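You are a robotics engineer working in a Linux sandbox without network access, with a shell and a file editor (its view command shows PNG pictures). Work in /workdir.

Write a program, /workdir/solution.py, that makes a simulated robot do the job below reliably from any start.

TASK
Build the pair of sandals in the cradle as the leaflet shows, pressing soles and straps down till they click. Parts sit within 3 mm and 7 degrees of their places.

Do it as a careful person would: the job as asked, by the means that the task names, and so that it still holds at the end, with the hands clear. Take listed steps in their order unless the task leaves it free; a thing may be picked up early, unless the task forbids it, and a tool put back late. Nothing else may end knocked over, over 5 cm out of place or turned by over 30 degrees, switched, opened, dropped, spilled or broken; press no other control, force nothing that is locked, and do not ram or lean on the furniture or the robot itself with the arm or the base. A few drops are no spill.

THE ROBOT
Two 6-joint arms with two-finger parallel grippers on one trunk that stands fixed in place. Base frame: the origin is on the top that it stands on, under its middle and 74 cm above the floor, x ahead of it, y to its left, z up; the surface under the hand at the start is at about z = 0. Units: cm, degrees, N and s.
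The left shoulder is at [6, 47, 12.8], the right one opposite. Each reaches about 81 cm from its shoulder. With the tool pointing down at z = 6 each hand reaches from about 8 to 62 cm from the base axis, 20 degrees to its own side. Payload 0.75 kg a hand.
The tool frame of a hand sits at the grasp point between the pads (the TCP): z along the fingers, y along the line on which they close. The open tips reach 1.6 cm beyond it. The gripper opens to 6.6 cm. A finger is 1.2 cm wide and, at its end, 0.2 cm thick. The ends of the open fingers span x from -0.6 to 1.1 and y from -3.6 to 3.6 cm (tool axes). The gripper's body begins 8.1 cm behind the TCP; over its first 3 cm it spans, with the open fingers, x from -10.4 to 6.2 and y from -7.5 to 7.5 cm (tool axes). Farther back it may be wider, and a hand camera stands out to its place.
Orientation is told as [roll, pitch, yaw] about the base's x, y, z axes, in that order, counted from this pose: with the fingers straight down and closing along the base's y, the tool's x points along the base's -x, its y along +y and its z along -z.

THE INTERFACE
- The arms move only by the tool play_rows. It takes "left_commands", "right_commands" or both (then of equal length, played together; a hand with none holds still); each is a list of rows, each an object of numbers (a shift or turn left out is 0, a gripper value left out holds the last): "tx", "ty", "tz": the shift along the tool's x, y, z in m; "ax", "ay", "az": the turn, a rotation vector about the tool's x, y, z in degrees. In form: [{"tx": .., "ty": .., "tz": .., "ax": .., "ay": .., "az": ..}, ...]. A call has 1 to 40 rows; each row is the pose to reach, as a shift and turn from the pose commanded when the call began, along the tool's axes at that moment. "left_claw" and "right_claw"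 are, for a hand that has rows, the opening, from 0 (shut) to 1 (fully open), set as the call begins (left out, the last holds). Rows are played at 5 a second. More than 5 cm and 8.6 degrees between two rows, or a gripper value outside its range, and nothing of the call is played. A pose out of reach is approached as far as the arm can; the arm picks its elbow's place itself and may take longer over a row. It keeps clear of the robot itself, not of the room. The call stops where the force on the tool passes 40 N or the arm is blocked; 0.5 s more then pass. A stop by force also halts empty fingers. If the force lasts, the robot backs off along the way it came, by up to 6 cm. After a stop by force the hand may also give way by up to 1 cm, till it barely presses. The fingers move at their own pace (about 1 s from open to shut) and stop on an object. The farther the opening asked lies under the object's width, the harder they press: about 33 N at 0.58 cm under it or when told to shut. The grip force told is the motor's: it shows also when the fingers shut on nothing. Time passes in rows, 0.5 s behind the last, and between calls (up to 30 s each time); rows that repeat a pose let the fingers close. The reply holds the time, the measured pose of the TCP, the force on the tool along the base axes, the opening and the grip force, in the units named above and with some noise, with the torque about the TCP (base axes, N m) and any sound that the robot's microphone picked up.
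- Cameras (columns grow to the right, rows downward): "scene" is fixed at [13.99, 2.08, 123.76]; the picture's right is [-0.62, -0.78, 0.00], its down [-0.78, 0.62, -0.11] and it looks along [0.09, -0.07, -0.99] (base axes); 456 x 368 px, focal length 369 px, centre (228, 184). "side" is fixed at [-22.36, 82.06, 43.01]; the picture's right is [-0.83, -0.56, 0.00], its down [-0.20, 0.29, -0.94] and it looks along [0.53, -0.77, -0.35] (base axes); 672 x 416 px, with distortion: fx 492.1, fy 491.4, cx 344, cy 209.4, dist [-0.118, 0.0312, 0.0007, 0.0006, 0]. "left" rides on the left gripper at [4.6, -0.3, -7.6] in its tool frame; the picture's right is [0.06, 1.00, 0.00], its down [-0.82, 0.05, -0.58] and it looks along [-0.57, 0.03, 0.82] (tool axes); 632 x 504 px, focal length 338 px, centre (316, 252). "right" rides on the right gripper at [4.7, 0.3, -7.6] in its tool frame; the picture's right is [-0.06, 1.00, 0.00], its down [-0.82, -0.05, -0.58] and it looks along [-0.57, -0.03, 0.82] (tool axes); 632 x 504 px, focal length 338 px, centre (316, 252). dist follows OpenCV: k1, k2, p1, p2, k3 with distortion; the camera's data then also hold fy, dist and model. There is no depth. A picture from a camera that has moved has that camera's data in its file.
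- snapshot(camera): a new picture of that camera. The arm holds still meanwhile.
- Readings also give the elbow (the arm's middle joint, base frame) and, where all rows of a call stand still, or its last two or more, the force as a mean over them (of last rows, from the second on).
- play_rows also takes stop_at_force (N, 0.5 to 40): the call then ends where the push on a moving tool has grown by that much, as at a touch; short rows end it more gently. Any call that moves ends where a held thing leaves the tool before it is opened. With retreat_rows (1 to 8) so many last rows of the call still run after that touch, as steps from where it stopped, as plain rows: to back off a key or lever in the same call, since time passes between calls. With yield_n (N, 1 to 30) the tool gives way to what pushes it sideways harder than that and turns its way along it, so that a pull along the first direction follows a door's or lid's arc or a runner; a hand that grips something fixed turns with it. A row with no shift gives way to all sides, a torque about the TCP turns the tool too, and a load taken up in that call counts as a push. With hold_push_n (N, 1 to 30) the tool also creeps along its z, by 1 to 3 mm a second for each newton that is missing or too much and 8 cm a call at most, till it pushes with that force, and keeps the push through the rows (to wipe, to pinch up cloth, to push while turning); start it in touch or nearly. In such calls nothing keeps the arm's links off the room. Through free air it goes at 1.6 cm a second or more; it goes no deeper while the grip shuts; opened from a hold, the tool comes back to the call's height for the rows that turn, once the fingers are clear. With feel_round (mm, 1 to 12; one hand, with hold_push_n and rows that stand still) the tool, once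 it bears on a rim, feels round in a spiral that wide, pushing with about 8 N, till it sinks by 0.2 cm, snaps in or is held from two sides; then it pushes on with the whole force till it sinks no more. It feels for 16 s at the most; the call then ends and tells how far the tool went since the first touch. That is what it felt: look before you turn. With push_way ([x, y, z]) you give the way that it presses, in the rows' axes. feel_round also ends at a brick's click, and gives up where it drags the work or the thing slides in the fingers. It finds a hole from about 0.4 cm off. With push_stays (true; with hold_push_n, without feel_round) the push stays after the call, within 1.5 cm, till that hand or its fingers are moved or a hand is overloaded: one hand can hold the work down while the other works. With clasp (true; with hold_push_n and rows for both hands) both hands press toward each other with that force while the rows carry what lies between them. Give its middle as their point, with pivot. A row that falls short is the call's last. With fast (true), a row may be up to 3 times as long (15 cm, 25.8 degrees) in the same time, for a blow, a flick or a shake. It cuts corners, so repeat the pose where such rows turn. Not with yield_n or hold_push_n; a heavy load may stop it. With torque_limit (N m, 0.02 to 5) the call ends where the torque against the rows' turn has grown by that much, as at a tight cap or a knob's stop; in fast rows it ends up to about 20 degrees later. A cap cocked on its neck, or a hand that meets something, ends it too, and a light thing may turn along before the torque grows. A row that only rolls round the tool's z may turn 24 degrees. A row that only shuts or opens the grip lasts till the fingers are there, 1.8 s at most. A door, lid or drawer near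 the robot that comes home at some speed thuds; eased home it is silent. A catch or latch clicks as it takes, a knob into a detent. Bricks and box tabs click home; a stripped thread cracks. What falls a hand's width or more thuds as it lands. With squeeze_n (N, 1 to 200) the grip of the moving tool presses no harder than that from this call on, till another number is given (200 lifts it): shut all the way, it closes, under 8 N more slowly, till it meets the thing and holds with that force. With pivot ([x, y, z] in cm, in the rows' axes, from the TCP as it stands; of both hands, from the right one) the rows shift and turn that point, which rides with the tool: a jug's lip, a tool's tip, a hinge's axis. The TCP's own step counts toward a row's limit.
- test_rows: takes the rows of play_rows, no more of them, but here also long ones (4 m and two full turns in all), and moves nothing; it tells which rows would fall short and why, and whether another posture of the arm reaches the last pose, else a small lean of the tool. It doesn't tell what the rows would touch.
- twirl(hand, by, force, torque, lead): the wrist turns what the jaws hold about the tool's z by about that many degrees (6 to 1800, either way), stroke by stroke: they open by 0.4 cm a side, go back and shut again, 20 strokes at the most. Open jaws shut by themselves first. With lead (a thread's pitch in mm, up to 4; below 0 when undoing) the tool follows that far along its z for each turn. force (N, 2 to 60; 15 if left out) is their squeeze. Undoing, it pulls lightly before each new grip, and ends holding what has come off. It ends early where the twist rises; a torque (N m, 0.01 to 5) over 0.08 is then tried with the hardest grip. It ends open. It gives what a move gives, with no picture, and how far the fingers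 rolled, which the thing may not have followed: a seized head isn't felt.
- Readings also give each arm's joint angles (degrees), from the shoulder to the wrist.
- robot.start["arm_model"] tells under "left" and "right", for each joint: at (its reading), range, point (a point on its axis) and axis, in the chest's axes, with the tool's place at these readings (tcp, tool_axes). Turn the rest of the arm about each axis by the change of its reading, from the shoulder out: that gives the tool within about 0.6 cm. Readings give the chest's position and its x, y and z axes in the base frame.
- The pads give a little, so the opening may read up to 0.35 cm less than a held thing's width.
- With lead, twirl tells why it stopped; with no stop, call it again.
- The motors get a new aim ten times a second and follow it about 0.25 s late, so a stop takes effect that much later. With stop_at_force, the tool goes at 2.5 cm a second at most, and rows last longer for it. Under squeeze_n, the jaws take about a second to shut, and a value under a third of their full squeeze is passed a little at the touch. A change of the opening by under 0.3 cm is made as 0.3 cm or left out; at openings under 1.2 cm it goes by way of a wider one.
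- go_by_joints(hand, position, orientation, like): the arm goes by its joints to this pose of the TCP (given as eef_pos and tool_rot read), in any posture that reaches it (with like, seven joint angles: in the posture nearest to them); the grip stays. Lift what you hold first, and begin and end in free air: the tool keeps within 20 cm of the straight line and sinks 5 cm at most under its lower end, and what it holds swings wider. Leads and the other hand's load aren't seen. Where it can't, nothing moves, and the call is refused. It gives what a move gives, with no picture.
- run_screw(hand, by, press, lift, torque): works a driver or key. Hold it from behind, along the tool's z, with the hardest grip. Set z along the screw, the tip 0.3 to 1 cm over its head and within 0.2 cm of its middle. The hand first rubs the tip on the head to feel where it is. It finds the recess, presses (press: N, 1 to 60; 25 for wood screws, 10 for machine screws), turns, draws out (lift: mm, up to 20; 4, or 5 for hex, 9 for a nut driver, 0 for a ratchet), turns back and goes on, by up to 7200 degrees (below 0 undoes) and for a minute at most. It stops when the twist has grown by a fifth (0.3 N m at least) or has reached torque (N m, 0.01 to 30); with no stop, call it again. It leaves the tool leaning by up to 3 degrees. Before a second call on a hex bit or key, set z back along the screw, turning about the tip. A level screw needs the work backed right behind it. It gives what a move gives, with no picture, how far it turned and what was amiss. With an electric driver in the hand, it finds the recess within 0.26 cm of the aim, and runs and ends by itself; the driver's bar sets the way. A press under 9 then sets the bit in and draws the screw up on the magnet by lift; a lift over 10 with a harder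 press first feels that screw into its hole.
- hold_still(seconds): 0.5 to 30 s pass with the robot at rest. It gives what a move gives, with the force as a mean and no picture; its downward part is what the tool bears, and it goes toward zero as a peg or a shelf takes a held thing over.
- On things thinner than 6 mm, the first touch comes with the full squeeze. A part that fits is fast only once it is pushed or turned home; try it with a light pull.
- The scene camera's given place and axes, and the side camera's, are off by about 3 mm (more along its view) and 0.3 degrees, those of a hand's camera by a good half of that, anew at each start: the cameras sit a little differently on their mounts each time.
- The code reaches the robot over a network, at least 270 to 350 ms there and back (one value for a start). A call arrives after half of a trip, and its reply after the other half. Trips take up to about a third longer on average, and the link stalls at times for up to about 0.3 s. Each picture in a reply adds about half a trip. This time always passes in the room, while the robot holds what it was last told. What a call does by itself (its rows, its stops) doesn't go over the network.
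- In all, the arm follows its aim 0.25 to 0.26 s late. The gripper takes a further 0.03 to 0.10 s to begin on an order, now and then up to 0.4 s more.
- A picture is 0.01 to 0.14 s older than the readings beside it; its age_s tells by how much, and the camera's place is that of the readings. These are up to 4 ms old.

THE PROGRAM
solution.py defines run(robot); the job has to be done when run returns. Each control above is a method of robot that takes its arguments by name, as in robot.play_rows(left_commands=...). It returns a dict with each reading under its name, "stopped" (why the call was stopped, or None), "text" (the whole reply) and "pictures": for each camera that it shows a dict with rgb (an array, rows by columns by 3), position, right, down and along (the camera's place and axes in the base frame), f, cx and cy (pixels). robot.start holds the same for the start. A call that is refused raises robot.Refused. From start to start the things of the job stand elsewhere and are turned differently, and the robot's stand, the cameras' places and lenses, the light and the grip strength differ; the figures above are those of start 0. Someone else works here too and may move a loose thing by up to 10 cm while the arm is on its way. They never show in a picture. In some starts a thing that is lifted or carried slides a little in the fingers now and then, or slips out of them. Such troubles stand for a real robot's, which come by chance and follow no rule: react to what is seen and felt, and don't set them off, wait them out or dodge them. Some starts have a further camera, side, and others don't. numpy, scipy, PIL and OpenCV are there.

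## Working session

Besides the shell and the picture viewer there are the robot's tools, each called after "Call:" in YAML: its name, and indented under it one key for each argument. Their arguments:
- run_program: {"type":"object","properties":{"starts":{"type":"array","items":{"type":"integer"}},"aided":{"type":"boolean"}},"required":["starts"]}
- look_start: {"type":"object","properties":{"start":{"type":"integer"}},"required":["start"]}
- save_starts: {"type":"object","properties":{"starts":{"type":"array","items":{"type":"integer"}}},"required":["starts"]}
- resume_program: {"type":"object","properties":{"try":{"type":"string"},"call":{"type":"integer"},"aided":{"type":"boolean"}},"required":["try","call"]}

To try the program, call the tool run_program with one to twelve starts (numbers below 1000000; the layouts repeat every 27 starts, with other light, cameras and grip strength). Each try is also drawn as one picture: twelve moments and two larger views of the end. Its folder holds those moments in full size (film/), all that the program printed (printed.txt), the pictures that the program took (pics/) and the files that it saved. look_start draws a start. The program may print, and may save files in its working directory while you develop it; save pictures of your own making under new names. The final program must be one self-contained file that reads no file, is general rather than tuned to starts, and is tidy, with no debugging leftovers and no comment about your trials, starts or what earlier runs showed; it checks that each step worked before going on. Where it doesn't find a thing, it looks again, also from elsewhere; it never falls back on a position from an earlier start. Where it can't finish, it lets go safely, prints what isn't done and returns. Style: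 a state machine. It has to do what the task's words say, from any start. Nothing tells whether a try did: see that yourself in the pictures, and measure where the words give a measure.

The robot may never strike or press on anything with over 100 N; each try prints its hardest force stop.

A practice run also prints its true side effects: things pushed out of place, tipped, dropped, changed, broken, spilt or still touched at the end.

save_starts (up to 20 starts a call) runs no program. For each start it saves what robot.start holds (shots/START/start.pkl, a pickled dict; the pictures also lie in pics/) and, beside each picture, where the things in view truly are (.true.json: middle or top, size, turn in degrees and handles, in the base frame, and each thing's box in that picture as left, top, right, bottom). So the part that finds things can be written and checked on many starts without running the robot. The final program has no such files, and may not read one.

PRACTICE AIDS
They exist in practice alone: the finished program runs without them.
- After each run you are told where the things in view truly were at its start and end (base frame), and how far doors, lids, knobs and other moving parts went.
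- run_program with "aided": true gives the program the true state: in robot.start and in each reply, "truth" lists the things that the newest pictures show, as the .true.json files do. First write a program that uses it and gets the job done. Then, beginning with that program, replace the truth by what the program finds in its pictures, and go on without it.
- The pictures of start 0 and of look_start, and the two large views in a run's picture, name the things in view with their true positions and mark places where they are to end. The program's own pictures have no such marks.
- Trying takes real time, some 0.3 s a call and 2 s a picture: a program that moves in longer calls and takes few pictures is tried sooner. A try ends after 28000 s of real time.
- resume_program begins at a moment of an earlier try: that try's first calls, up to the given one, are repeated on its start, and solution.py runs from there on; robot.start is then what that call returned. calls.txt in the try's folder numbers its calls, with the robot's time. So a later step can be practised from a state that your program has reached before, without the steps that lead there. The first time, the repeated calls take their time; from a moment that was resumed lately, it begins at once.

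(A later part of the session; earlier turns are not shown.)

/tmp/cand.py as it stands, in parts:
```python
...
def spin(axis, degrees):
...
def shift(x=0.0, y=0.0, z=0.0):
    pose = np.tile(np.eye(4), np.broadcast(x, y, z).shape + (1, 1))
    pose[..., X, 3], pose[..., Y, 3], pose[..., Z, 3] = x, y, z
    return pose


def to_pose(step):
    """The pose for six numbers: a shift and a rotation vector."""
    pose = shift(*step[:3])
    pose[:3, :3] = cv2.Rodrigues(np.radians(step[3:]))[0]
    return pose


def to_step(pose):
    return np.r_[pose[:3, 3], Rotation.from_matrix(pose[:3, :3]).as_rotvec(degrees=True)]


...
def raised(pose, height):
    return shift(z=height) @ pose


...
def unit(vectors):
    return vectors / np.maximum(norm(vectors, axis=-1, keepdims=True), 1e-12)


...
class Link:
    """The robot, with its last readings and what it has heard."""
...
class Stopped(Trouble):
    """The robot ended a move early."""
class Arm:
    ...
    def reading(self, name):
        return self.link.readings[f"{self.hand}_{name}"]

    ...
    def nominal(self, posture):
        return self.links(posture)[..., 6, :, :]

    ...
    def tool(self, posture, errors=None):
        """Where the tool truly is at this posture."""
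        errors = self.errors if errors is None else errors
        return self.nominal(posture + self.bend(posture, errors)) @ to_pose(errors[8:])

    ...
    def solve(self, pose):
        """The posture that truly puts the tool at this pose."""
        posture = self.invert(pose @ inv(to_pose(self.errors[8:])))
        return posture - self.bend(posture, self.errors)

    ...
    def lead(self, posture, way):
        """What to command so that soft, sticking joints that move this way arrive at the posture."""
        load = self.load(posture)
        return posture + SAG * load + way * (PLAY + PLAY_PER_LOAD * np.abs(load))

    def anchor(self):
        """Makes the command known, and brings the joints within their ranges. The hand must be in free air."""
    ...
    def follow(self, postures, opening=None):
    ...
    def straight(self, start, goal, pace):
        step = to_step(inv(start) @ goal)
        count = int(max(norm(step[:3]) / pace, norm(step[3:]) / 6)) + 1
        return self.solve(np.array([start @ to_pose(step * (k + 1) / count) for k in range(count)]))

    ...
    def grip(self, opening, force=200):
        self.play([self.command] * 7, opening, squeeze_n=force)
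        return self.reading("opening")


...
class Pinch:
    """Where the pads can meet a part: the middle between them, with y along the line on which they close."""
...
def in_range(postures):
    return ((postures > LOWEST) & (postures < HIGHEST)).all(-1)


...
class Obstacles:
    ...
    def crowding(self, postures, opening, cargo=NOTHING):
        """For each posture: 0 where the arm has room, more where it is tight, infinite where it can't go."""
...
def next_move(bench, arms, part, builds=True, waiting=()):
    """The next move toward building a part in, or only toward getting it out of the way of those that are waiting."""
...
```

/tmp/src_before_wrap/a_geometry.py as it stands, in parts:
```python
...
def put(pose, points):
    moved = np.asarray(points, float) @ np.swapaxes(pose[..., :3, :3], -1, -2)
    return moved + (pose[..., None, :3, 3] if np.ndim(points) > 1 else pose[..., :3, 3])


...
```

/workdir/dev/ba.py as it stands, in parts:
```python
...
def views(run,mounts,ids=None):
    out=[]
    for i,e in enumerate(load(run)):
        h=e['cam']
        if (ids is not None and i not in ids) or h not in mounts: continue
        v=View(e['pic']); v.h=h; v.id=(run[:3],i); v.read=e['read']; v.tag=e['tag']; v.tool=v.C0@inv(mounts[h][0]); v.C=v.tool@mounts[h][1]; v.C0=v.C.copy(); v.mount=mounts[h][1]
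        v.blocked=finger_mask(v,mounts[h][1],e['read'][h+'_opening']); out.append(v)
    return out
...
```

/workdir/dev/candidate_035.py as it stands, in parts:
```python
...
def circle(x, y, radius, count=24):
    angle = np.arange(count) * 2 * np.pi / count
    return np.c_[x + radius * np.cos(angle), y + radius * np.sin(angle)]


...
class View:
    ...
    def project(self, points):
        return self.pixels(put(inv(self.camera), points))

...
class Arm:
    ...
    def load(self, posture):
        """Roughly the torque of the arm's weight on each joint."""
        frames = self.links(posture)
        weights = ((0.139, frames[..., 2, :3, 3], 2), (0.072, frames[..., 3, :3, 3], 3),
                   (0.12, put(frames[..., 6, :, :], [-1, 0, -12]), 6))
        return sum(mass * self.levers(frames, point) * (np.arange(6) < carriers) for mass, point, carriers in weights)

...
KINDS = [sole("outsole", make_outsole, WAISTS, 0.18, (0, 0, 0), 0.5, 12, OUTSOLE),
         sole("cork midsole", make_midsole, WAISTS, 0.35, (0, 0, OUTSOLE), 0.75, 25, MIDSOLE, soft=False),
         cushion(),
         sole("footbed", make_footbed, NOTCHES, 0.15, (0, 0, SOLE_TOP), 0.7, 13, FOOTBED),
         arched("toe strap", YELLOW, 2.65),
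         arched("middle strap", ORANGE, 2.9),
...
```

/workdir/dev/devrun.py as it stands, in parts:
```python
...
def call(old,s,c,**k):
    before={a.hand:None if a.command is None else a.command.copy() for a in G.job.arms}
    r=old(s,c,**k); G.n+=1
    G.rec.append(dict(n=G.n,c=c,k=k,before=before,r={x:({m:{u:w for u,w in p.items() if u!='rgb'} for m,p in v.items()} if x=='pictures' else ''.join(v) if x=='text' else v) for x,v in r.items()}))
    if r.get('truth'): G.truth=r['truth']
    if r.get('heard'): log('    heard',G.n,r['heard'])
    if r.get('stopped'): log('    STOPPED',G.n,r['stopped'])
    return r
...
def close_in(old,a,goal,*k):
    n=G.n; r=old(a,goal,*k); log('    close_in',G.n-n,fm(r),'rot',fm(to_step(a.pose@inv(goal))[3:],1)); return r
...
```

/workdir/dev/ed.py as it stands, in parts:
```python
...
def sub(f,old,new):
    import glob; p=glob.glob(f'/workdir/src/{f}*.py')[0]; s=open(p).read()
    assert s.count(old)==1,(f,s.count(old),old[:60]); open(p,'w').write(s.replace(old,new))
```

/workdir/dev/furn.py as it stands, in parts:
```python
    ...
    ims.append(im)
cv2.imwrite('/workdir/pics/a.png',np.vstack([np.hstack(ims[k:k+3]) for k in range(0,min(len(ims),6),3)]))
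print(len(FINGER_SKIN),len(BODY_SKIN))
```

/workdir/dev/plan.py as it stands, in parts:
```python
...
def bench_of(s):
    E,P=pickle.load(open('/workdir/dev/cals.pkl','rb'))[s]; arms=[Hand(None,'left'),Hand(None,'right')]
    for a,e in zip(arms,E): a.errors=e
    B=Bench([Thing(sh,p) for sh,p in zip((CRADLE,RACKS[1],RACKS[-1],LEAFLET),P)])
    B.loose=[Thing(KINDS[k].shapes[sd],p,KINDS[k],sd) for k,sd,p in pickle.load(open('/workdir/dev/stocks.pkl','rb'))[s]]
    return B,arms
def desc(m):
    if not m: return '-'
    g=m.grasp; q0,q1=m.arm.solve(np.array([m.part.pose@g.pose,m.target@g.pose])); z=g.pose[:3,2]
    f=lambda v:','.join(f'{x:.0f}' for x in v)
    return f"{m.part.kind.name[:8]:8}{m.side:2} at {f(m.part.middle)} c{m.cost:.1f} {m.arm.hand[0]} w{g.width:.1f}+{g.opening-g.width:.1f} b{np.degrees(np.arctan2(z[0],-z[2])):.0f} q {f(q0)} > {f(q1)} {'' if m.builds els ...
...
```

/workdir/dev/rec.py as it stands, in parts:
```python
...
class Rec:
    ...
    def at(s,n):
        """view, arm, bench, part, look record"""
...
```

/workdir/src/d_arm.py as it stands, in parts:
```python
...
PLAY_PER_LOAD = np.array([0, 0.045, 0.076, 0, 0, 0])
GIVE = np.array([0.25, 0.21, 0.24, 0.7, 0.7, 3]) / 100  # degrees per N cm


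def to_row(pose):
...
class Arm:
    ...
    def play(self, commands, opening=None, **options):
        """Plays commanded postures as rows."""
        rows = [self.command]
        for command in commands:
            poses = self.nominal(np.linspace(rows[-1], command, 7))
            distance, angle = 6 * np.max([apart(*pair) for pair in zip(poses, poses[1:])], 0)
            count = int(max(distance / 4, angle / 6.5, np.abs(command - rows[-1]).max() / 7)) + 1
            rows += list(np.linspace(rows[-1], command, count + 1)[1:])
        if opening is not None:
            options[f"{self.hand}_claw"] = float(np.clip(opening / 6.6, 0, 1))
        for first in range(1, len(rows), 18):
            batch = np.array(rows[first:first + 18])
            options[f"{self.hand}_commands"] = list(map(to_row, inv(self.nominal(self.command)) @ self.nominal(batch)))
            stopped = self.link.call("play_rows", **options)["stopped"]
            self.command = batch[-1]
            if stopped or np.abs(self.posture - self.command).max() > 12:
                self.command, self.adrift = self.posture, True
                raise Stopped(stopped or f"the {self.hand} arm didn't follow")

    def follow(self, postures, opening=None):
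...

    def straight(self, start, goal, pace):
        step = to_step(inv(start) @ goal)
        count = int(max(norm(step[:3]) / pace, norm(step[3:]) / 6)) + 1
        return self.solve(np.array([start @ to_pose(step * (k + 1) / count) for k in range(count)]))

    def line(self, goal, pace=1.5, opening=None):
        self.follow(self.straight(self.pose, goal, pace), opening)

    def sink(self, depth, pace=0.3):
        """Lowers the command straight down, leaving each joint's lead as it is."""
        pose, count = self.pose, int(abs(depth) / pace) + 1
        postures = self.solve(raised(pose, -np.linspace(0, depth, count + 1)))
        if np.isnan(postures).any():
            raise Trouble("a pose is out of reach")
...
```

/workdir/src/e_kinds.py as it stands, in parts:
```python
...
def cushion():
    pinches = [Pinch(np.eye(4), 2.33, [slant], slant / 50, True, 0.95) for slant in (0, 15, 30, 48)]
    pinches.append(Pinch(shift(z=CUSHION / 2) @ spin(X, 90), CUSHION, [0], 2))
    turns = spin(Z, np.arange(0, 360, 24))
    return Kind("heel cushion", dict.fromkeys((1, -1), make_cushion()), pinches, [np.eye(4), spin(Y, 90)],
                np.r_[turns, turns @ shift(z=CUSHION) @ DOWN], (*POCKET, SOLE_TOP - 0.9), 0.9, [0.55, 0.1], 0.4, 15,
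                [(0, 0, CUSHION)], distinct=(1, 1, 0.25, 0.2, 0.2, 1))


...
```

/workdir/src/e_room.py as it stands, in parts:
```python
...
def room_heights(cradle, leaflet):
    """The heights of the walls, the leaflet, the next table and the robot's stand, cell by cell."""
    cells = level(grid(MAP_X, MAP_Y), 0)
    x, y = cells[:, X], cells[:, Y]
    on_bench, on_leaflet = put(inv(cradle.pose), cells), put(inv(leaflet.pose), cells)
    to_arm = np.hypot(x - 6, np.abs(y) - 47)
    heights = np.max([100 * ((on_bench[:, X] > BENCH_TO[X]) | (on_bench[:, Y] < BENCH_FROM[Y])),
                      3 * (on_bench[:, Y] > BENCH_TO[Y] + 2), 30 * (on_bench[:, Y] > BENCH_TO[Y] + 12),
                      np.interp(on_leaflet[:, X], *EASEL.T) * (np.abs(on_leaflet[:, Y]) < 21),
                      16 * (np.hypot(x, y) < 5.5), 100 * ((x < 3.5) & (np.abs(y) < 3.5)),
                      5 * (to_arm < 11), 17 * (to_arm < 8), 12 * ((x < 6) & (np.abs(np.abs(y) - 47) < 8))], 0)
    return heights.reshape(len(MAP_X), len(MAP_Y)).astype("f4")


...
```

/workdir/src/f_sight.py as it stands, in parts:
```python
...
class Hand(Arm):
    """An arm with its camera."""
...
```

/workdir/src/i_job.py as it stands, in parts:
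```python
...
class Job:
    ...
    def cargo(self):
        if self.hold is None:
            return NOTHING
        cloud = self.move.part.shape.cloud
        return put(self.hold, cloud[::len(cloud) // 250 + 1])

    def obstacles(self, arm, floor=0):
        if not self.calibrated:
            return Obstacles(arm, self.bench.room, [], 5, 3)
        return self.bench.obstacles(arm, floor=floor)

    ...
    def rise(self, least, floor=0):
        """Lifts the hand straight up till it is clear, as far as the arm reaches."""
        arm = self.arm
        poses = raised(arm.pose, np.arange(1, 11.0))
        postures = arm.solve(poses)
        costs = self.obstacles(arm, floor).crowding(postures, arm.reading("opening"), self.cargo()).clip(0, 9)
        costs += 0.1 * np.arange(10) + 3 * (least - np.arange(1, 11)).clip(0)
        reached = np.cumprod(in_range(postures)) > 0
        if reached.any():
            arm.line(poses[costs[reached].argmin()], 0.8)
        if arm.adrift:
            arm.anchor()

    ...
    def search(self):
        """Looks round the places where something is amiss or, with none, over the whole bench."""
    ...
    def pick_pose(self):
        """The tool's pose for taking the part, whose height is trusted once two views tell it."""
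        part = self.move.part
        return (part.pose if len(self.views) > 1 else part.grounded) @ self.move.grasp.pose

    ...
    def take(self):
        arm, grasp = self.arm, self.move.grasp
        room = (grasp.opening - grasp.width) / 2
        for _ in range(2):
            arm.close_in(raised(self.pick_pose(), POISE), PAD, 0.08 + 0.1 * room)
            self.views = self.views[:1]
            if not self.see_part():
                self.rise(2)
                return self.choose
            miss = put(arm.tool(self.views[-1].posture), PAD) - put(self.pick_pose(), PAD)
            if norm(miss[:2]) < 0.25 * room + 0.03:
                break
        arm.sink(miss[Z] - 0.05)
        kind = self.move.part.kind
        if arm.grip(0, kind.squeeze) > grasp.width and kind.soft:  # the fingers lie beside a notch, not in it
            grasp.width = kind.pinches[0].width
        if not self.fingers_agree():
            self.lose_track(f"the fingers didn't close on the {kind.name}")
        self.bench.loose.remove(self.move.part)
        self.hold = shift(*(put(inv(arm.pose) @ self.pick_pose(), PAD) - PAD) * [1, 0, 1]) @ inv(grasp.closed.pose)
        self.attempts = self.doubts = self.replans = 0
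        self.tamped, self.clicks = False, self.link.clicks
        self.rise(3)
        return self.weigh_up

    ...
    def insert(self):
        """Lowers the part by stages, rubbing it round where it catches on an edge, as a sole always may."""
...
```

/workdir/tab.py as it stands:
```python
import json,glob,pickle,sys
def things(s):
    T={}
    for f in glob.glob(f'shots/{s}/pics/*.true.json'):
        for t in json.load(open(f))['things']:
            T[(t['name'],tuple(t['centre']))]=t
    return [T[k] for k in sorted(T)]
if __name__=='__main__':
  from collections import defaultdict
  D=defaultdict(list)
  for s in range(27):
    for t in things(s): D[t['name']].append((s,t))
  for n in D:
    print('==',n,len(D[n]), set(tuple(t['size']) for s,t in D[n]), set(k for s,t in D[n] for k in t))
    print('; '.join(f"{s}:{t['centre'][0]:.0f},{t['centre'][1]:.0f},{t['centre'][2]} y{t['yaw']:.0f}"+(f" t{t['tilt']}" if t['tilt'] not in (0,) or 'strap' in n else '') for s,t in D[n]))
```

```bash
cd /workdir && cp dev/candidate_035.py solution.py && cut -c1-150 runs/037_start145/printed.txt | sed 's/row [0-9, ]*(/(/' | head -80
```

```text
left hand would fall short: (row 25: the arm would meet the robot's body; short by 0.5 
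{'stopped': None, 'left hand would fall short': "(row 25: the arm would meet the robot'
4.1 -63 15 1.0 first refused pad r 11.5 body r 7.9 z 10.4 [-63.  -17.7 154.1  -0.   58.6   0. ] row 25, 26, 27, 28, 29, 30, 31, 32, 33, 34, 35, 36, 37
4.1 -63 15 3.5 first refused pad r 11.5 body r 7.9 z 12.9 [-63.  -22.8 151.6  -0.   66.2  -0. ] row 25, 26, 27, 28, 29, 30, 31, 32, 33, 34, 35, 36, 37
4.1 -63 30 1.0 first refused pad r 10.75 body r 9.7 z 11.0 [-63.   -4.7 147.6  -0.   67.2  -0. ] (r
4.1 -63 30 3.5 first refused pad r 11.5 body r 10.5 z 13.5 [-63.   -8.4 144.4  -0.   74.   -0. ] row 25, 26, 27, 28, 29, 30, 31, 32, 33, 34, 35, 36, 3
4.1 -63 40 1.0 first refused pad r 10.25 body r 11.0 z 11.1 [-63.    3.7 143.6   0.   72.7   0. ] (row 30: 
4.1 -63 40 3.5 first refused pad r 11.5 body r 12.2 z 13.6 [-63.    0.5 139.9  -0.   79.6  -0. ] row 25, 26, 27, 28, 29, 30, 31, 32, 33, 34, 35, 36, 3
4.1 -63 48 1.0 first refused pad r 9.75 body r 11.8 z 10.9 [-63.   10.2 140.8  -0.   77.   -0. ] (row 32: the arm w
4.1 -63 48 3.5 first refused pad r 11.5 body r 13.6 z 13.4 [-63.    7.4 136.5  -0.   84.1  -0. ] row 25, 26, 27, 28, 29, 30, 31, 32, 33, 34, 35, 36, 3
4.1 -90 15 1.0 first refused pad r 11.5 body r 7.9 z 10.4 [-90.  -17.7 154.1  -0.   58.6   0. ] row 25, 26, 27, 28, 29, 30, 31, 32, 33, 34, 35, 36, 37
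4.1 -90 15 3.5 first refused pad r 11.5 body r 7.9 z 12.9 [-90.  -22.8 151.6  -0.   66.2  -0. ] row 25, 26, 27, 28, 29, 30, 31, 32, 33, 34, 35, 36, 37
4.1 -90 30 1.0 first refused pad r 10.5 body r 9.5 z 11.0 [-90.   -5.1 148.1   0.   67.1  -0. ] (row 29
4.1 -90 30 3.5 first refused pad r 11.5 body r 10.5 z 13.5 [-90.   -8.4 144.4   0.   74.   -0. ] row 25, 26, 27, 28, 29, 30, 31, 32, 33, 34, 35, 36, 3
4.1 -90 40 1.0 first refused pad r 10.25 body r 11.0 z 11.1 [-90.    3.7 143.6  -0.   72.7  -0. ] (row 30: 
4.1 -90 40 3.5 first refused pad r 11.5 body r 12.2 z 13.6 [-90.    0.5 139.9  -0.   79.6  -0. ] row 25, 26, 27, 28, 29, 30, 31, 32, 33, 34, 35, 36, 3
4.1 -90 48 1.0 first refused pad r 9.75 body r 11.8 z 10.9 [-90.   10.2 140.8   0.   77.   -0. ] (row 32: the arm w
4.1 -90 48 3.5 first refused pad r 11.5 body r 13.6 z 13.4 [-90.    7.4 136.5   0.   84.1  -0. ] row 25, 26, 27, 28, 29, 30, 31, 32, 33, 34, 35, 36, 3
4.1 -45 15 1.0 first refused pad r 11.75 body r 8.2 z 10.4 [-45.  -17.2 153.7  -0.   58.5   0. ] row 24, 25, 26, 27, 28, 29, 30, 31, 32, 33, 34, 35, 3
4.1 -45 15 3.5 first refused pad r 12.0 body r 8.4 z 12.9 [-45.  -21.7 150.8  -0.   65.9  -0. ] row 23, 24, 25, 26, 27, 28, 29, 30, 31, 32, 33, 34, 35
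4.1 -45 30 1.0 first refused pad r 11.0 body r 10.0 z 11.0 [-45.   -4.3 147.1  -0.   67.2  -0. ] row 27, 28, 29, 30, 31, 32, 33, 34, 35, 36, 37, 38, 3
4.1 -45 30 3.5 first refused pad r 12.0 body r 11.0 z 13.5 [-45.   -7.6 143.5   0.   74.1   0. ] row 23, 24, 25, 26, 27, 28, 29, 30, 31, 32, 33, 34, 3
4.1 -45 40 1.0 first refused pad r 10.5 body r 11.2 z 11.1 [-45.    4.  143.1   0.   72.9   0. ] (row 2
4.1 -45 40 3.5 first refused pad r 12.0 body r 12.7 z 13.6 [-45.    1.3 138.9   0.   79.8  -0. ] row 23, 24, 25, 26, 27, 28, 29, 30, 31, 32, 33, 34, 3
4.1 -45 48 1.0 first refused pad r 10.25 body r 12.3 z 10.9 [-45.   10.8 139.8   0.   77.4   0. ] (row 30: 
4.1 -45 48 3.5 first refused pad r 11.75 body r 13.8 z 13.4 [-45.    7.8 136.    0.   84.3   0. ] row 24, 25, 26, 27, 28, 29, 30, 31, 32, 33, 34, 35, 
4.1 -20 15 1.0 first refused pad r 11.75 body r 8.2 z 10.4 [-20.  -17.2 153.7  -0.   58.5  -0. ] row 24, 25, 26, 27, 28, 29, 30, 31, 32, 33, 34, 35, 3
4.1 -20 15 3.5 first refused pad r 12.0 body r 8.4 z 12.9 [-20.  -21.7 150.8  -0.   65.9  -0. ] row 23, 24, 25, 26, 27, 28, 29, 30, 31, 32, 33, 34, 35
4.1 -20 30 1.0 first refused pad r 11.0 body r 10.0 z 11.0 [-20.   -4.3 147.1   0.   67.2   0. ] row 27, 28, 29, 30, 31, 32, 33, 34, 35, 36, 37, 38, 3
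4.1 -20 30 3.5 first refused pad r 12.0 body r 11.0 z 13.5 [-20.   -7.6 143.5   0.   74.1   0. ] row 23, 24, 25, 26, 27, 28, 29, 30, 31, 32, 33, 34, 3
4.1 -20 40 1.0 first refused pad r 10.5 body r 11.2 z 11.1 [-20.    4.  143.1   0.   72.9   0. ] (row 2
4.1 -20 40 3.5 first refused pad r 12.0 body r 12.7 z 13.6 [-20.    1.3 138.9   0.   79.8   0. ] row 23, 24, 25, 26, 27, 28, 29, 30, 31, 32, 33, 34, 3
4.1 -20 48 1.0 first refused pad r 10.25 body r 12.3 z 10.9 [-20.   10.8 139.8   0.   77.4   0. ] (row 30: 
4.1 -20 48 3.5 first refused pad r 11.75 body r 13.8 z 13.4 [-20.    7.8 136.    0.   84.3   0. ] row 24, 25, 26, 27, 28, 29, 30, 31, 32, 33, 34, 35, 
4.1 0 15 1.0 first refused pad r 11.5 body r 7.9 z 10.4 [  0.  -17.7 154.1   0.   58.6   0. ] row 25, 26, 27, 28, 29, 30, 31, 32, 33, 34, 35, 36, 37, 
4.1 0 15 3.5 first refused pad r 11.5 body r 7.9 z 12.9 [  0.  -22.8 151.6   0.   66.2   0. ] row 25, 26, 27, 28, 29, 30, 31, 32, 33, 34, 35, 36, 37, 
4.1 0 30 1.0 first refused pad r 10.5 body r 9.5 z 11.0 [  0.   -5.1 148.1   0.   67.1   0. ] (row 29: 
4.1 0 30 3.5 first refused pad r 11.5 body r 10.5 z 13.5 [  0.   -8.4 144.4   0.   74.    0. ] row 25, 26, 27, 28, 29, 30, 31, 32, 33, 34, 35, 36, 37,
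4.1 0 40 1.0 first refused pad r 10.25 body r 11.0 z 11.1 [  0.    3.7 143.6   0.   72.7   0. ] (row 30: th
4.1 0 40 3.5 first refused pad r 11.5 body r 12.2 z 13.6 [  0.    0.5 139.9   0.   79.6   0. ] row 25, 26, 27, 28, 29, 30, 31, 32, 33, 34, 35, 36, 37,
4.1 0 48 1.0 first refused pad r 9.75 body r 11.8 z 10.9 [  0.   10.2 140.8   0.   77.    0. ] (row 32: the arm wou
4.1 0 48 3.5 first refused pad r 11.5 body r 13.6 z 13.4 [  0.    7.4 136.5   0.   84.1   0. ] row 25, 26, 27, 28, 29, 30, 31, 32, 33, 34, 35, 36, 37,
3.1 -63 15 1.0 first refused pad r 11.5 body r 7.9 z 10.4 [-63.  -17.7 154.1  -0.   58.6   0. ] row 25, 26, 27, 28, 29, 30, 31, 32, 33, 34, 35, 36, 37
3.1 -63 15 3.5 first refused pad r 11.5 body r 7.9 z 12.9 [-63.  -22.8 151.6  -0.   66.2  -0. ] row 25, 26, 27, 28, 29, 30, 31, 32, 33, 34, 35, 36, 37
3.1 -63 30 1.0 first refused pad r 10.75 body r 9.7 z 11.0 [-63.   -4.7 147.6  -0.   67.2  -0. ] (r
3.1 -63 30 3.5 first refused pad r 11.5 body r 10.5 z 13.5 [-63.   -8.4 144.4  -0.   74.   -0. ] row 25, 26, 27, 28, 29, 30, 31, 32, 33, 34, 35, 36, 3
3.1 -63 40 1.0 first refused pad r 10.25 body r 11.0 z 11.1 [-63.    3.7 143.6   0.   72.7   0. ] (row 30: 
3.1 -63 40 3.5 first refused pad r 11.5 body r 12.2 z 13.6 [-63.    0.5 139.9  -0.   79.6  -0. ] row 25, 26, 27, 28, 29, 30, 31, 32, 33, 34, 35, 36, 3
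3.1 -63 48 1.0 first refused pad r 9.75 body r 11.8 z 10.9 [-63.   10.2 140.8  -0.   77.   -0. ] (row 32: the arm w
3.1 -63 48 3.5 first refused pad r 11.5 body r 13.6 z 13.4 [-63.    7.4 136.5  -0.   84.1  -0. ] row 25, 26, 27, 28, 29, 30, 31, 32, 33, 34, 35, 36, 3
0 -63 15 1.0 first refused pad r 11.5 body r 7.9 z 10.4 [-63.  -17.7 154.1  -0.   58.6   0. ] row 25, 26, 27, 28, 29, 30, 31, 32, 33, 34, 35, 36, 37, 
0 -63 15 3.5 first refused pad r 11.25 body r 7.7 z 12.9 [-63.  -23.4 152.    0.   66.3   0. ] row 26, 27, 28, 29, 30, 31, 32, 33, 34, 35, 36, 37, 38,
0 -63 30 1.0 first refused pad r 10.5 body r 9.5 z 11.0 [-63.   -5.1 148.1  -0.   67.1   0. ] (row 29: 
0 -63 30 3.5 first refused pad r 11.25 body r 10.2 z 13.5 [-63.   -8.9 144.9  -0.   74.    0. ] row 26, 27, 28, 29, 30, 31, 32, 33, 34, 35, 36, 37, 38
0 -63 40 1.0 first refused pad r 10.25 body r 11.0 z 11.1 [-63.    3.7 143.6   0.   72.7   0. ] (row 30: th
0 -63 40 3.5 first refused pad r 11.25 body r 12.0 z 13.6 [-63.    0.2 140.4   0.   79.4  -0. ] row 26, 27, 28, 29, 30, 31, 32, 33, 34, 35, 36, 37, 38
0 -63 48 1.0 first refused pad r 9.75 body r 11.8 z 10.9 [-63.   10.2 140.8  -0.   77.   -0. ] (row 32: the arm wou
0 -63 48 3.5 first refused pad r 11.25 body r 13.3 z 13.4 [-63.    7.1 137.   -0.   83.9   0. ] row 26, 27, 28, 29, 30, 31, 32, 33, 34, 35, 36, 37, 38
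```

```bash
cd /workdir && cat > dev/probe_base.py <<'E'
import sys,re,pickle; sys.path[:0]=['/workdir/src']
from i_job import *
np.set_printoptions(precision=2,suppress=True,linewidth=200)
def run(robot):
    link=Link(robot); out=[]
    for hand in ('left','right'):
        a=Hand(link,hand); a.anchor(); a.follow([PARK],6.6); a.grip(4.1)
        zs=(0.5,1,1.5,2,2.5,3,4,5,6,7,8,10,12,15)
        cases=[(b,30,0) for b in (-63,-40,-20,0,40,90,-110)]+[(-63,48,0),(-63,30,60),(-63,40,180)] if hand=='left' else [(63,30,0),(30,30,0)]
        for bearing,slant,roll in cases:
            res=[]
            for z in zs:
                rs=np.arange(13.5,6,-0.2)[:37]
                T=[shift(*a.shoulder[:2],0)@spin(Z,bearing)@shift(r,0,z)@spin(Y,slant)@DOWN@spin(Z,roll)@shift(*-PAD) for r in np.r_[18,rs]]
                T=np.array([raised(T[0],12),*T])
                rows=list(map(to_row,inv(a.nominal(a.command))@T))
                try: r=robot.test_rows(**{f'{hand}_commands':rows})
                except robot.Refused as e: res.append('ref'); continue
                m=re.search(r'row (\d+)[^\n]*',r['text'])
                if not m: res.append('ok'); continue
                i=int(m.group(1))-3; why='' if "robot's body" in m.group(0) else '*'
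                res.append(f'{rs[i]:.1f}{why}' if i>=0 else 'st'+why); out.append((hand,bearing,slant,roll,z,rs[i],why,T[i+2]))
            print(hand,bearing,slant,roll,' '.join(f'{z}:{x}' for z,x in zip(zs,res)))
    pickle.dump(out,open('probe.pkl','wb'))
E
cp dev/probe_base.py solution.py; python3 - <<'E'
import sys,os; sys.path.insert(0,'/workdir/dev'); os.chdir('/workdir')
import numpy as np
from tab import things
for s in range(27):
    for t in things(s):
        c=t['centre']; r=np.hypot(c[0]-6,abs(c[1])-47)
        if r<17: print(s,t['name'],np.round(c,1),round(r,1))
E
```

```text
0 heel cushion [22.3 42.5  0.8] 16.9
2 toe strap [ 19.7 -54.7   0.8] 15.7
3 heel cushion [20.2 49.   0.8] 14.3
3 toe strap [ 22.3 -43.4   1.2] 16.7
8 heel strap [ 20.9 -52.6   0.9] 15.9
9 heel cushion [ 20.9 -52.5   0.8] 15.9
14 middle strap [15.  33.2  0.8] 16.5
16 heel cushion [18.8 47.6  0.8] 12.8
19 heel cushion [21.  47.   0.8] 15.0
20 heel cushion [ 12.4 -34.5   0.8] 14.0
20 middle strap [ 16.3 -58.5   0.8] 15.4
22 ankle strap [ 19.9 -37.5   1.1] 16.8
23 toe strap [ 22.6 -43.7   1.4] 16.9
24 heel cushion [18.7 53.1  0.8] 14.1
24 toe strap [ 21.6 -48.5   0.8] 15.7
26 heel cushion [14.  34.4  0.8] 14.9
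```

Call:
run_program:
  starts: [145]

```text
start 145: the program ran to its end; ended at 79 s after 174 calls; force stops 0; side effects: none; picture: runs/038_start145/film.png
truly, at the start (base frame, cm): left outsole middle [28.5, 13.9, 0.8], turned 5.0 degrees; heel cushion middle [11.3, 36.1, 0.8], turned 164.0 degrees; right outsole middle [29.0, -20.1, 0.8], turned -4.0 degrees; heel cushion middle [56.2, -44.0, 0.8], turned -105.0 degrees; left cork midsole middle [26.8, 25.1, 0.9], turned -4.0 degrees; left footbed middle [25.5, 34.8, 0.4], turned 5.0 degrees; heel strap middle [38.8, 34.6, 0.9], turned 75.0 degrees; ankle strap middle [42.4, 16.6, 0.8], turned 6.0 degrees; middle strap middle [37.7, 44.9, 0.8], turned 77.0 degrees; toe strap middle [61.1, 36.8, 0.8], turned -7.0 degrees; right cork midsole middle [27.0, -31.0, 0.9], turned -7.0 degrees; right footbed middle [24.7, -43.2, 0.4], turned 10.0 degrees; heel strap middle [57.0, -26.6, 0.9], turned -51.0 degrees; ankle strap middle [14.2, -1.4, 0.8], turned -142.0 degrees; middle strap middle [46.0, 3.1, 0.8], turned 82.0 degrees; toe strap middle [33.9, -54.7, 0.8], turned 166.0 degrees
truly, at the end (base frame, cm): left outsole middle [28.5, 13.9, 0.8], turned 5.0 degrees; heel cushion middle [11.3, 36.1, 0.8], turned 164.0 degrees; right outsole middle [29.0, -20.1, 0.8], turned -4.0 degrees; heel cushion middle [56.2, -44.0, 0.8], turned -105.0 degrees; left cork midsole middle [26.8, 25.1, 0.9], turned -4.0 degrees; left footbed middle [25.5, 34.8, 0.4], turned 5.0 degrees; heel strap middle [38.8, 34.6, 0.9], turned 75.0 degrees; ankle strap middle [42.4, 16.6, 0.8], turned 6.0 degrees; middle strap middle [37.7, 44.9, 0.8], turned 77.0 degrees; toe strap middle [61.1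, 36.8, 0.8], turned -7.0 degrees; right cork midsole middle [27.0, -31.0, 0.9], turned -7.0 degrees; right footbed middle [24.7, -43.2, 0.4], turned 10.0 degrees; heel strap middle [57.0, -26.6, 0.9], turned -51.0 degrees; ankle strap middle [14.2, -1.4, 0.8], turned -142.0 degrees; middle strap middle [46.0, 3.1, 0.8], turned 82.0 degrees; toe strap middle [33.9, -54.7, 0.8], turned 166.0 degrees
left -63 30 0 0.5:10.5 1:10.7 1.5:10.9 2:10.9 2.5:11.3 3:11.3 4:11.7 5:11.7 6:11.5 7:11.7 8:11.7 10:6.9 12:ok 15:ok
left -40 30 0 0.5:10.7 1:10.9 1.5:11.1 2:11.3 2.5:11.5 3:11.7 4:11.9 5:11.9 6:11.9 7:11.9 8:11.9 10:6.9 12:ok 15:ok
left -20 30 0 0.5:10.7 1:10.9 1.5:11.1 2:11.3 2.5:11.5 3:11.7 4:11.9 5:11.9 6:11.9 7:11.9 8:11.9 10:6.9 12:ok 15:ok
left 0 30 0 0.5:10.5 1:10.5 1.5:10.7 2:10.9 2.5:11.1 3:11.3 4:11.5 5:11.5 6:11.5 7:11.5 8:11.5 10:6.9 12:ok 15:ok
left 40 30 0 0.5:10.9 1:11.1 1.5:11.3 2:11.5 2.5:11.7 3:11.9 4:12.1 5:12.1 6:12.1 7:12.1 8:12.1 10:6.9 12:ok 15:ok
left 90 30 0 0.5:10.5 1:10.7 1.5:10.9 2:11.1 2.5:11.3 3:11.5 4:11.5 5:11.5 6:11.5 7:11.5 8:11.5 10:6.9 12:ok 15:ok
left -110 30 0 0.5:10.5 1:10.7 1.5:10.9 2:11.1 2.5:11.3 3:11.5 4:11.7 5:11.7 6:11.7 7:11.7 8:11.7 10:7.3 12:ok 15:ok
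left -63 48 0 0.5:9.5 1:9.9 1.5:10.3 2:10.7 2.5:11.1 3:11.5 4:11.5 5:11.5 6:11.5 7:11.5 8:11.5 10:6.7 12:st* 15:st*
left -63 30 60 0.5:12.1 1:12.3 1.5:12.3 2:12.3 2.5:12.5 3:12.5 4:12.5 5:12.5 6:12.5 7:12.5 8:11.1 10:7.9 12:ok 15:ok
left -63 40 180 0.5:st* 1:st* 1.5:st* 2:st* 2.5:st* 3:st* 4:st* 5:st* 6:st* 7:st* 8:st* 10:st* 12:st* 15:st*
right 63 30 0 0.5:10.5 1:10.7 1.5:10.9 2:11.1 2.5:11.3 3:11.5 4:11.5 5:11.5 6:11.5 7:11.5 8:11.5 10:6.9 12:ok 15:ok
right 30 30 0 0.5:10.7 1:10.9 1.5:11.1 2:11.3 2.5:11.5 3:11.7 4:11.9 5:11.9 6:11.9 7:11.9 8:11.9 10:6.9 12:ok 15:ok
```

```bash
cd /workdir && cp dev/candidate_035.py solution.py && cp runs/038_start145/probe.pkl dev/probe_base.pkl 2>/dev/null; sed -n 1,86p src/a_geometry.py; python3 - <<'E'
import sys; sys.path[:0]=['/workdir/dev']
from rec import *
R=Rec('036'); v,a,B,part,L=R.at(238)
im=np.ascontiguousarray(v.image[...,::-1].clip(0,255).astype('u1')); im=cv2.resize(im,None,fx=2,fy=2,interpolation=cv2.INTER_CUBIC)
for r,c in ((10,(0,0,255)),(11,(0,255,255)),(12,(0,255,0))):
    t=np.radians(np.arange(-180,180,2.)); P=np.c_[6+r*np.cos(t),47+r*np.sin(t),0*t]
    for q in v.project(P):
        if np.isfinite(q).all() and abs(q).max()<3000: cv2.circle(im,tuple(np.rint((q+.5)*2).astype(int).tolist()),2,c,-1)
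cv2.imwrite('pics/a.png',im[::-1,::-1])
S=pickle.load(open('dev/stocks.pkl','rb'))
for s in sorted(S):
    for k,sd,p in S[s]:
        cl=put(p,KINDS[k].shapes[sd].cloud); r=np.hypot(cl[:,0]-6,abs(cl[:,1])-47).min()
        if r<14: print(s,KINDS[k].name,p[:2,3],round(r,1))
E
```

```text
"""Builds the pair of sandals in the cradle, in the order of the leaflet.

Lengths are in cm and angles in degrees. A pose is a 4 x 4 matrix.
"""
import itertools
from dataclasses import dataclass, replace
from functools import cache, cached_property

import cv2
import numpy as np
from numpy.linalg import inv, norm
from scipy.interpolate import CubicSpline
from scipy.spatial import ConvexHull
from scipy.spatial.transform import Rotation


class Trouble(Exception):
    """A step didn't work out."""


# ------------------------------------------------------------------ geometry

X, Y, Z = 0, 1, 2


def spin(axis, degrees):
    angle = np.radians(degrees)
    i, j = (axis + 1) % 3, (axis + 2) % 3
    pose = np.zeros(np.shape(angle) + (4, 4))
    pose[..., 3, 3] = pose[..., axis, axis] = 1
    pose[..., i, i] = pose[..., j, j] = np.cos(angle)
    pose[..., j, i], pose[..., i, j] = np.sin(angle), -np.sin(angle)
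    return pose


def shift(x=0.0, y=0.0, z=0.0):
    pose = np.tile(np.eye(4), np.broadcast(x, y, z).shape + (1, 1))
    pose[..., X, 3], pose[..., Y, 3], pose[..., Z, 3] = x, y, z
    return pose


def to_pose(step):
    """The pose for six numbers: a shift and a rotation vector."""
    pose = shift(*step[:3])
    pose[:3, :3] = cv2.Rodrigues(np.radians(step[3:]))[0]
    return pose


def to_step(pose):
    return np.r_[pose[:3, 3], Rotation.from_matrix(pose[:3, :3]).as_rotvec(degrees=True)]


def put(pose, points):
    moved = np.asarray(points, float) @ np.swapaxes(pose[..., :3, :3], -1, -2)
    return moved + (pose[..., None, :3, 3] if np.ndim(points) > 1 else pose[..., :3, 3])


def raised(pose, height):
    return shift(z=height) @ pose


def flat(x, y, yaw):
    return shift(x, y) @ spin(Z, yaw)


def nudged(pose, step, pivot):
    """The pose shifted and turned by a step in the outer axes, about a point given in its own."""
    centre = shift(*put(pose, pivot))
    return centre @ to_pose(step) @ inv(centre) @ pose


def apart(first, second):
    """The distance and the angle between two poses."""
    step = to_step(inv(first) @ second)
    return norm(step[:3]), norm(step[3:])


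def unit(vectors):
    return vectors / np.maximum(norm(vectors, axis=-1, keepdims=True), 1e-12)


def grid(*axes):
    return np.stack(np.meshgrid(*axes, indexing="ij"), -1).reshape(-1, len(axes))


DOWN = spin(Y, 180)
1 footbed [ 24.19 -41.3 ] 11.6
3 heel cushion [19.79 49.05] 12.9
8 footbed [25.58 39.73] 12.9
8 heel strap [ 23.2  -55.07] 12.8
12 footbed [ 26.04 -47.43] 12.1
14 footbed [ 25.5  -45.02] 11.1
14 middle strap [13.24 31.44] 13.5
15 footbed [25.58 38.24] 13.8
15 footbed [ 27.72 -41.91] 14.0
16 heel cushion [18.32 47.2 ] 11.8
23 footbed [ 24.95 -44.02] 10.7
```

View /workdir/pics/a.png

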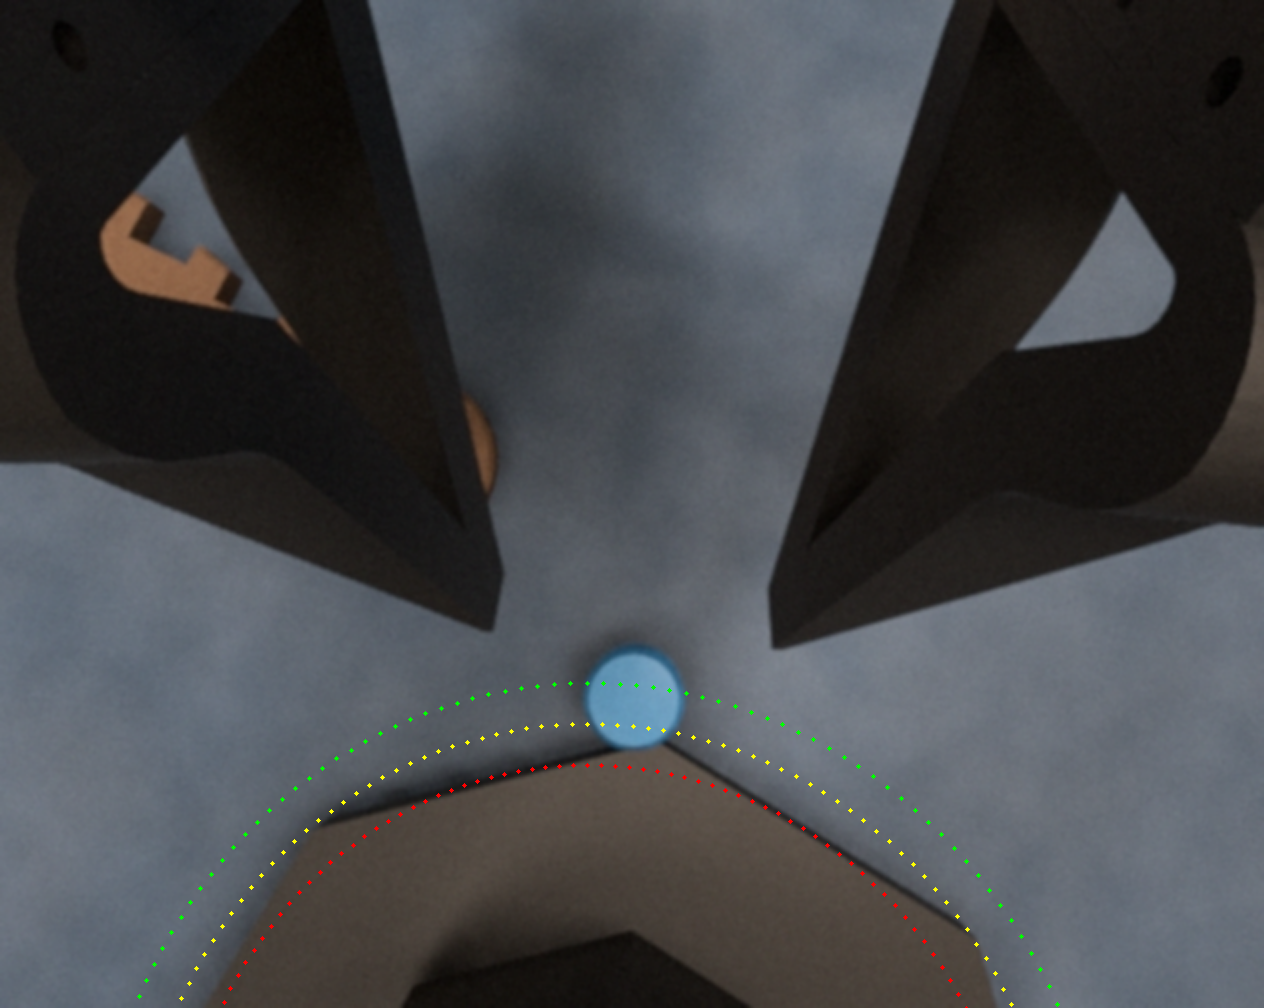

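```bash
cd /workdir && cat dev/ed.py; grep -n "def level" -A4 src/*.py; grep -n "\.sink(\|\.line(\|\.straight(" src/*.py; (python3 dev/plan.py "range(27)" v > /tmp/plan_before.txt 2>&1 &) ; nproc; sleep 2; echo started
```

```text
"""sub(file, old, new): exact, unique replacement in src/."""
def sub(f,old,new):
    import glob; p=glob.glob(f'/workdir/src/{f}*.py')[0]; s=open(p).read()
    assert s.count(old)==1,(f,s.count(old),old[:60]); open(p,'w').write(s.replace(old,new))
src/b_shapes.py:17:def level(ring, z):
src/b_shapes.py-18-    return np.c_[ring, np.broadcast_to(z, len(ring))]
src/b_shapes.py-19-
src/b_shapes.py-20-
src/b_shapes.py-21-def spline(points, count, closed=False):
src/d_arm.py:171:        self.follow(self.straight(self.pose, goal, pace), opening)
src/i_job.py:85:            arm.line(poses[costs[reached].argmin()], 0.8)
src/i_job.py:222:        arm.sink(miss[Z] - 0.05)
src/i_job.py:287:        arm.sink(1 + arm.close_in(raised(tool, 1), PAD, 0.3)[Z])
src/i_job.py:337:                self.arm.sink(height - lower)
src/i_job.py:398:        arm.sink(0.7 + arm.close_in(raised(tool, 0.7), TIP, 0.15)[Z])
src/i_job.py:459:            self.arm.sink((points[:, Z] - below).min())
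2
started
```

```bash
cd /workdir && sleep 5 && python3 - <<'E'
import sys; sys.path.insert(0,'dev')
from ed import sub
sub('d_arm','''GIVE = np.array([0.25, 0.21, 0.24, 0.7, 0.7, 3]) / 100  # degrees per N cm
''','''GIVE = np.array([0.25, 0.21, 0.24, 0.7, 0.7, 3]) / 100  # degrees per N cm
BERTH = 13  # how far the pads keep from the arm's upright axis, except just above the bench
''')
sub('d_arm','''            stopped = self.link.call("play_rows", **options)["stopped"]
            self.command = batch[-1]
            if stopped or np.abs(self.posture - self.command).max() > 12:
                self.command, self.adrift = self.posture, True
                raise Stopped(stopped or f"the {self.hand} arm didn't follow")
''','''            reply = self.link.call("play_rows", **options)
            self.command = batch[-1]
            if reply["stopped"] or np.abs(self.posture - self.command).max() > 12:
                self.command, self.adrift = self.posture, True
                raise Stopped(reply["stopped"] or f"the {self.hand} arm didn't follow")
            if any("out of reach" in name for name in reply):
                self.command, self.adrift = self.lead(self.posture, 0), True
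''')
sub('d_arm','''    def straight(self, start, goal, pace):
        step = to_step(inv(start) @ goal)
        count = int(max(norm(step[:3]) / pace, norm(step[3:]) / 6)) + 1
        return self.solve(np.array([start @ to_pose(step * (k + 1) / count) for k in range(count)]))

    def line(self, goal, pace=1.5, opening=None):
        self.follow(self.straight(self.pose, goal, pace), opening)

    def sink(self, depth, pace=0.3):
        """Lowers the command straight down, leaving each joint's lead as it is."""
        pose, count = self.pose, int(abs(depth) / pace) + 1
        postures = self.solve(raised(pose, -np.linspace(0, depth, count + 1)))
''','''    def sidestep(self, pose):
        """The shift that the hand in this pose needs to get up past the arm's own foot."""
        outward = (put(pose, PAD) - self.shoulder) * [1, 1, 0]
        return unit(outward) * max(BERTH - norm(outward), 0)

    def sink(self, depth, sidestep=0):
        """Lowers the command in a straight line that undoes a sidestep, leaving each joint's lead as it is."""
        steps = np.outer(np.linspace(0, -1, int(abs(depth) / 0.3) + 2), np.add(sidestep, [0, 0, depth]))
        postures = self.solve(shift(*steps.T) @ self.pose)
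''')
sub('i_job','''        """Lifts the hand straight up till it is clear, as far as the arm reaches."""
        arm = self.arm
        poses = raised(arm.pose, np.arange(1, 11.0))
        postures = arm.solve(poses)
        costs = self.obstacles(arm, floor).crowding(postures, arm.reading("opening"), self.cargo()).clip(0, 9)
        costs += 0.1 * np.arange(10) + 3 * (least - np.arange(1, 11)).clip(0)
        reached = np.cumprod(in_range(postures)) > 0
        if reached.any():
            arm.line(poses[costs[reached].argmin()], 0.8)
''','''        """Lifts the hand till it is clear, as far as the arm reaches."""
        arm, heights = self.arm, np.arange(1, 11)
        start = shift(*arm.sidestep(arm.pose)) @ arm.pose
        postures = arm.solve(raised(start, heights))
        costs = self.obstacles(arm, floor).crowding(postures, arm.reading("opening"), self.cargo()).clip(0, 9)
        costs += 0.1 * heights + 3 * (least - heights).clip(0)
        reached = np.cumprod(in_range(postures)) > 0
        if reached.any():
            height = heights[costs[reached].argmin()]
            arm.follow(arm.solve(raised(start, np.linspace(0, height, int(height / 0.8) + 2)[1:])))
''')
sub('i_job','''        room = (grasp.opening - grasp.width) / 2
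        for _ in range(2):
            arm.close_in(raised(self.pick_pose(), POISE), PAD, 0.08 + 0.1 * room)
''','''        room, sidestep = (grasp.opening - grasp.width) / 2, arm.sidestep(self.pick_pose())
        for _ in range(2):
            arm.close_in(shift(*sidestep) @ raised(self.pick_pose(), POISE), PAD, 0.08 + 0.1 * room)
''')
sub('i_job','''            miss = put(arm.tool(self.views[-1].posture), PAD) - put(self.pick_pose(), PAD)
''','''            miss = put(arm.tool(self.views[-1].posture), PAD) - put(self.pick_pose(), PAD) - sidestep
''')
sub('i_job','arm.sink(miss[Z] - 0.05)','arm.sink(miss[Z] - 0.05, sidestep)')
sub('e_kinds','''    pinches = [Pinch(np.eye(4), 2.33, [slant], slant / 50, True, 0.95) for slant in (0, 15, 30, 48)]
''','''    pinches = [Pinch(np.eye(4), 2.33, [slant], slant / 50, True, 0.95) for slant in (0, 15, 30, 48)]
    pinches += [Pinch(shift(x), 2.33, [slant], 1 - 6 * x, True, 0.95) for slant in (30, 39) for x in (-0.2, -0.4)]
''')
sub('e_room','5 * (to_arm < 11)','8 * (to_arm < 11)')
E
cat > dev/base3.py <<'E'
import sys; sys.path[:0]=['/workdir/dev']
from rec import *
from plan import desc
import time
R=Rec('036'); v,a,B,part,L=R.at(238); p0=part.pose.copy(); out=unit((part.middle-a.shoulder)*[1,1,0])
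for d in (0.6,0.3,0.1,0,-0.1,-0.2,-0.3,-0.4,-0.5,-0.6,-0.7):
  for turn in (0,12):
    part.pose=shift(*out*d)@p0@spin(Z,turn); t=time.time(); m=next_move(B,[a],part)
    print(d,turn,desc(m), '' if not m else f'pad off {put(m.grasp.pose,PAD)[:2]} side {norm(a.sidestep(part.pose@m.grasp.pose)):.2f}',round(time.time()-t,1))
E
python3 dev/base3.py
```

```text
Traceback (most recent call last):
  File "/workdir/dev/base3.py", line 9, in <module>
    print(d,turn,desc(m), '' if not m else f'pad off {put(m.grasp.pose,PAD)[:2]} side {norm(a.sidestep(part.pose@m.grasp.pose)):.2f}',round(time.time()-t,1))
                                                                                            ~~~~~~~~~~^^^^^^^^^^^^^^^^^^^^^^^^
  File "/workdir/src/d_arm.py", line 170, in sidestep
    outward = (put(pose, PAD) - self.shoulder) * [1, 1, 0]
                         ^^^
NameError: name 'PAD' is not defined
```

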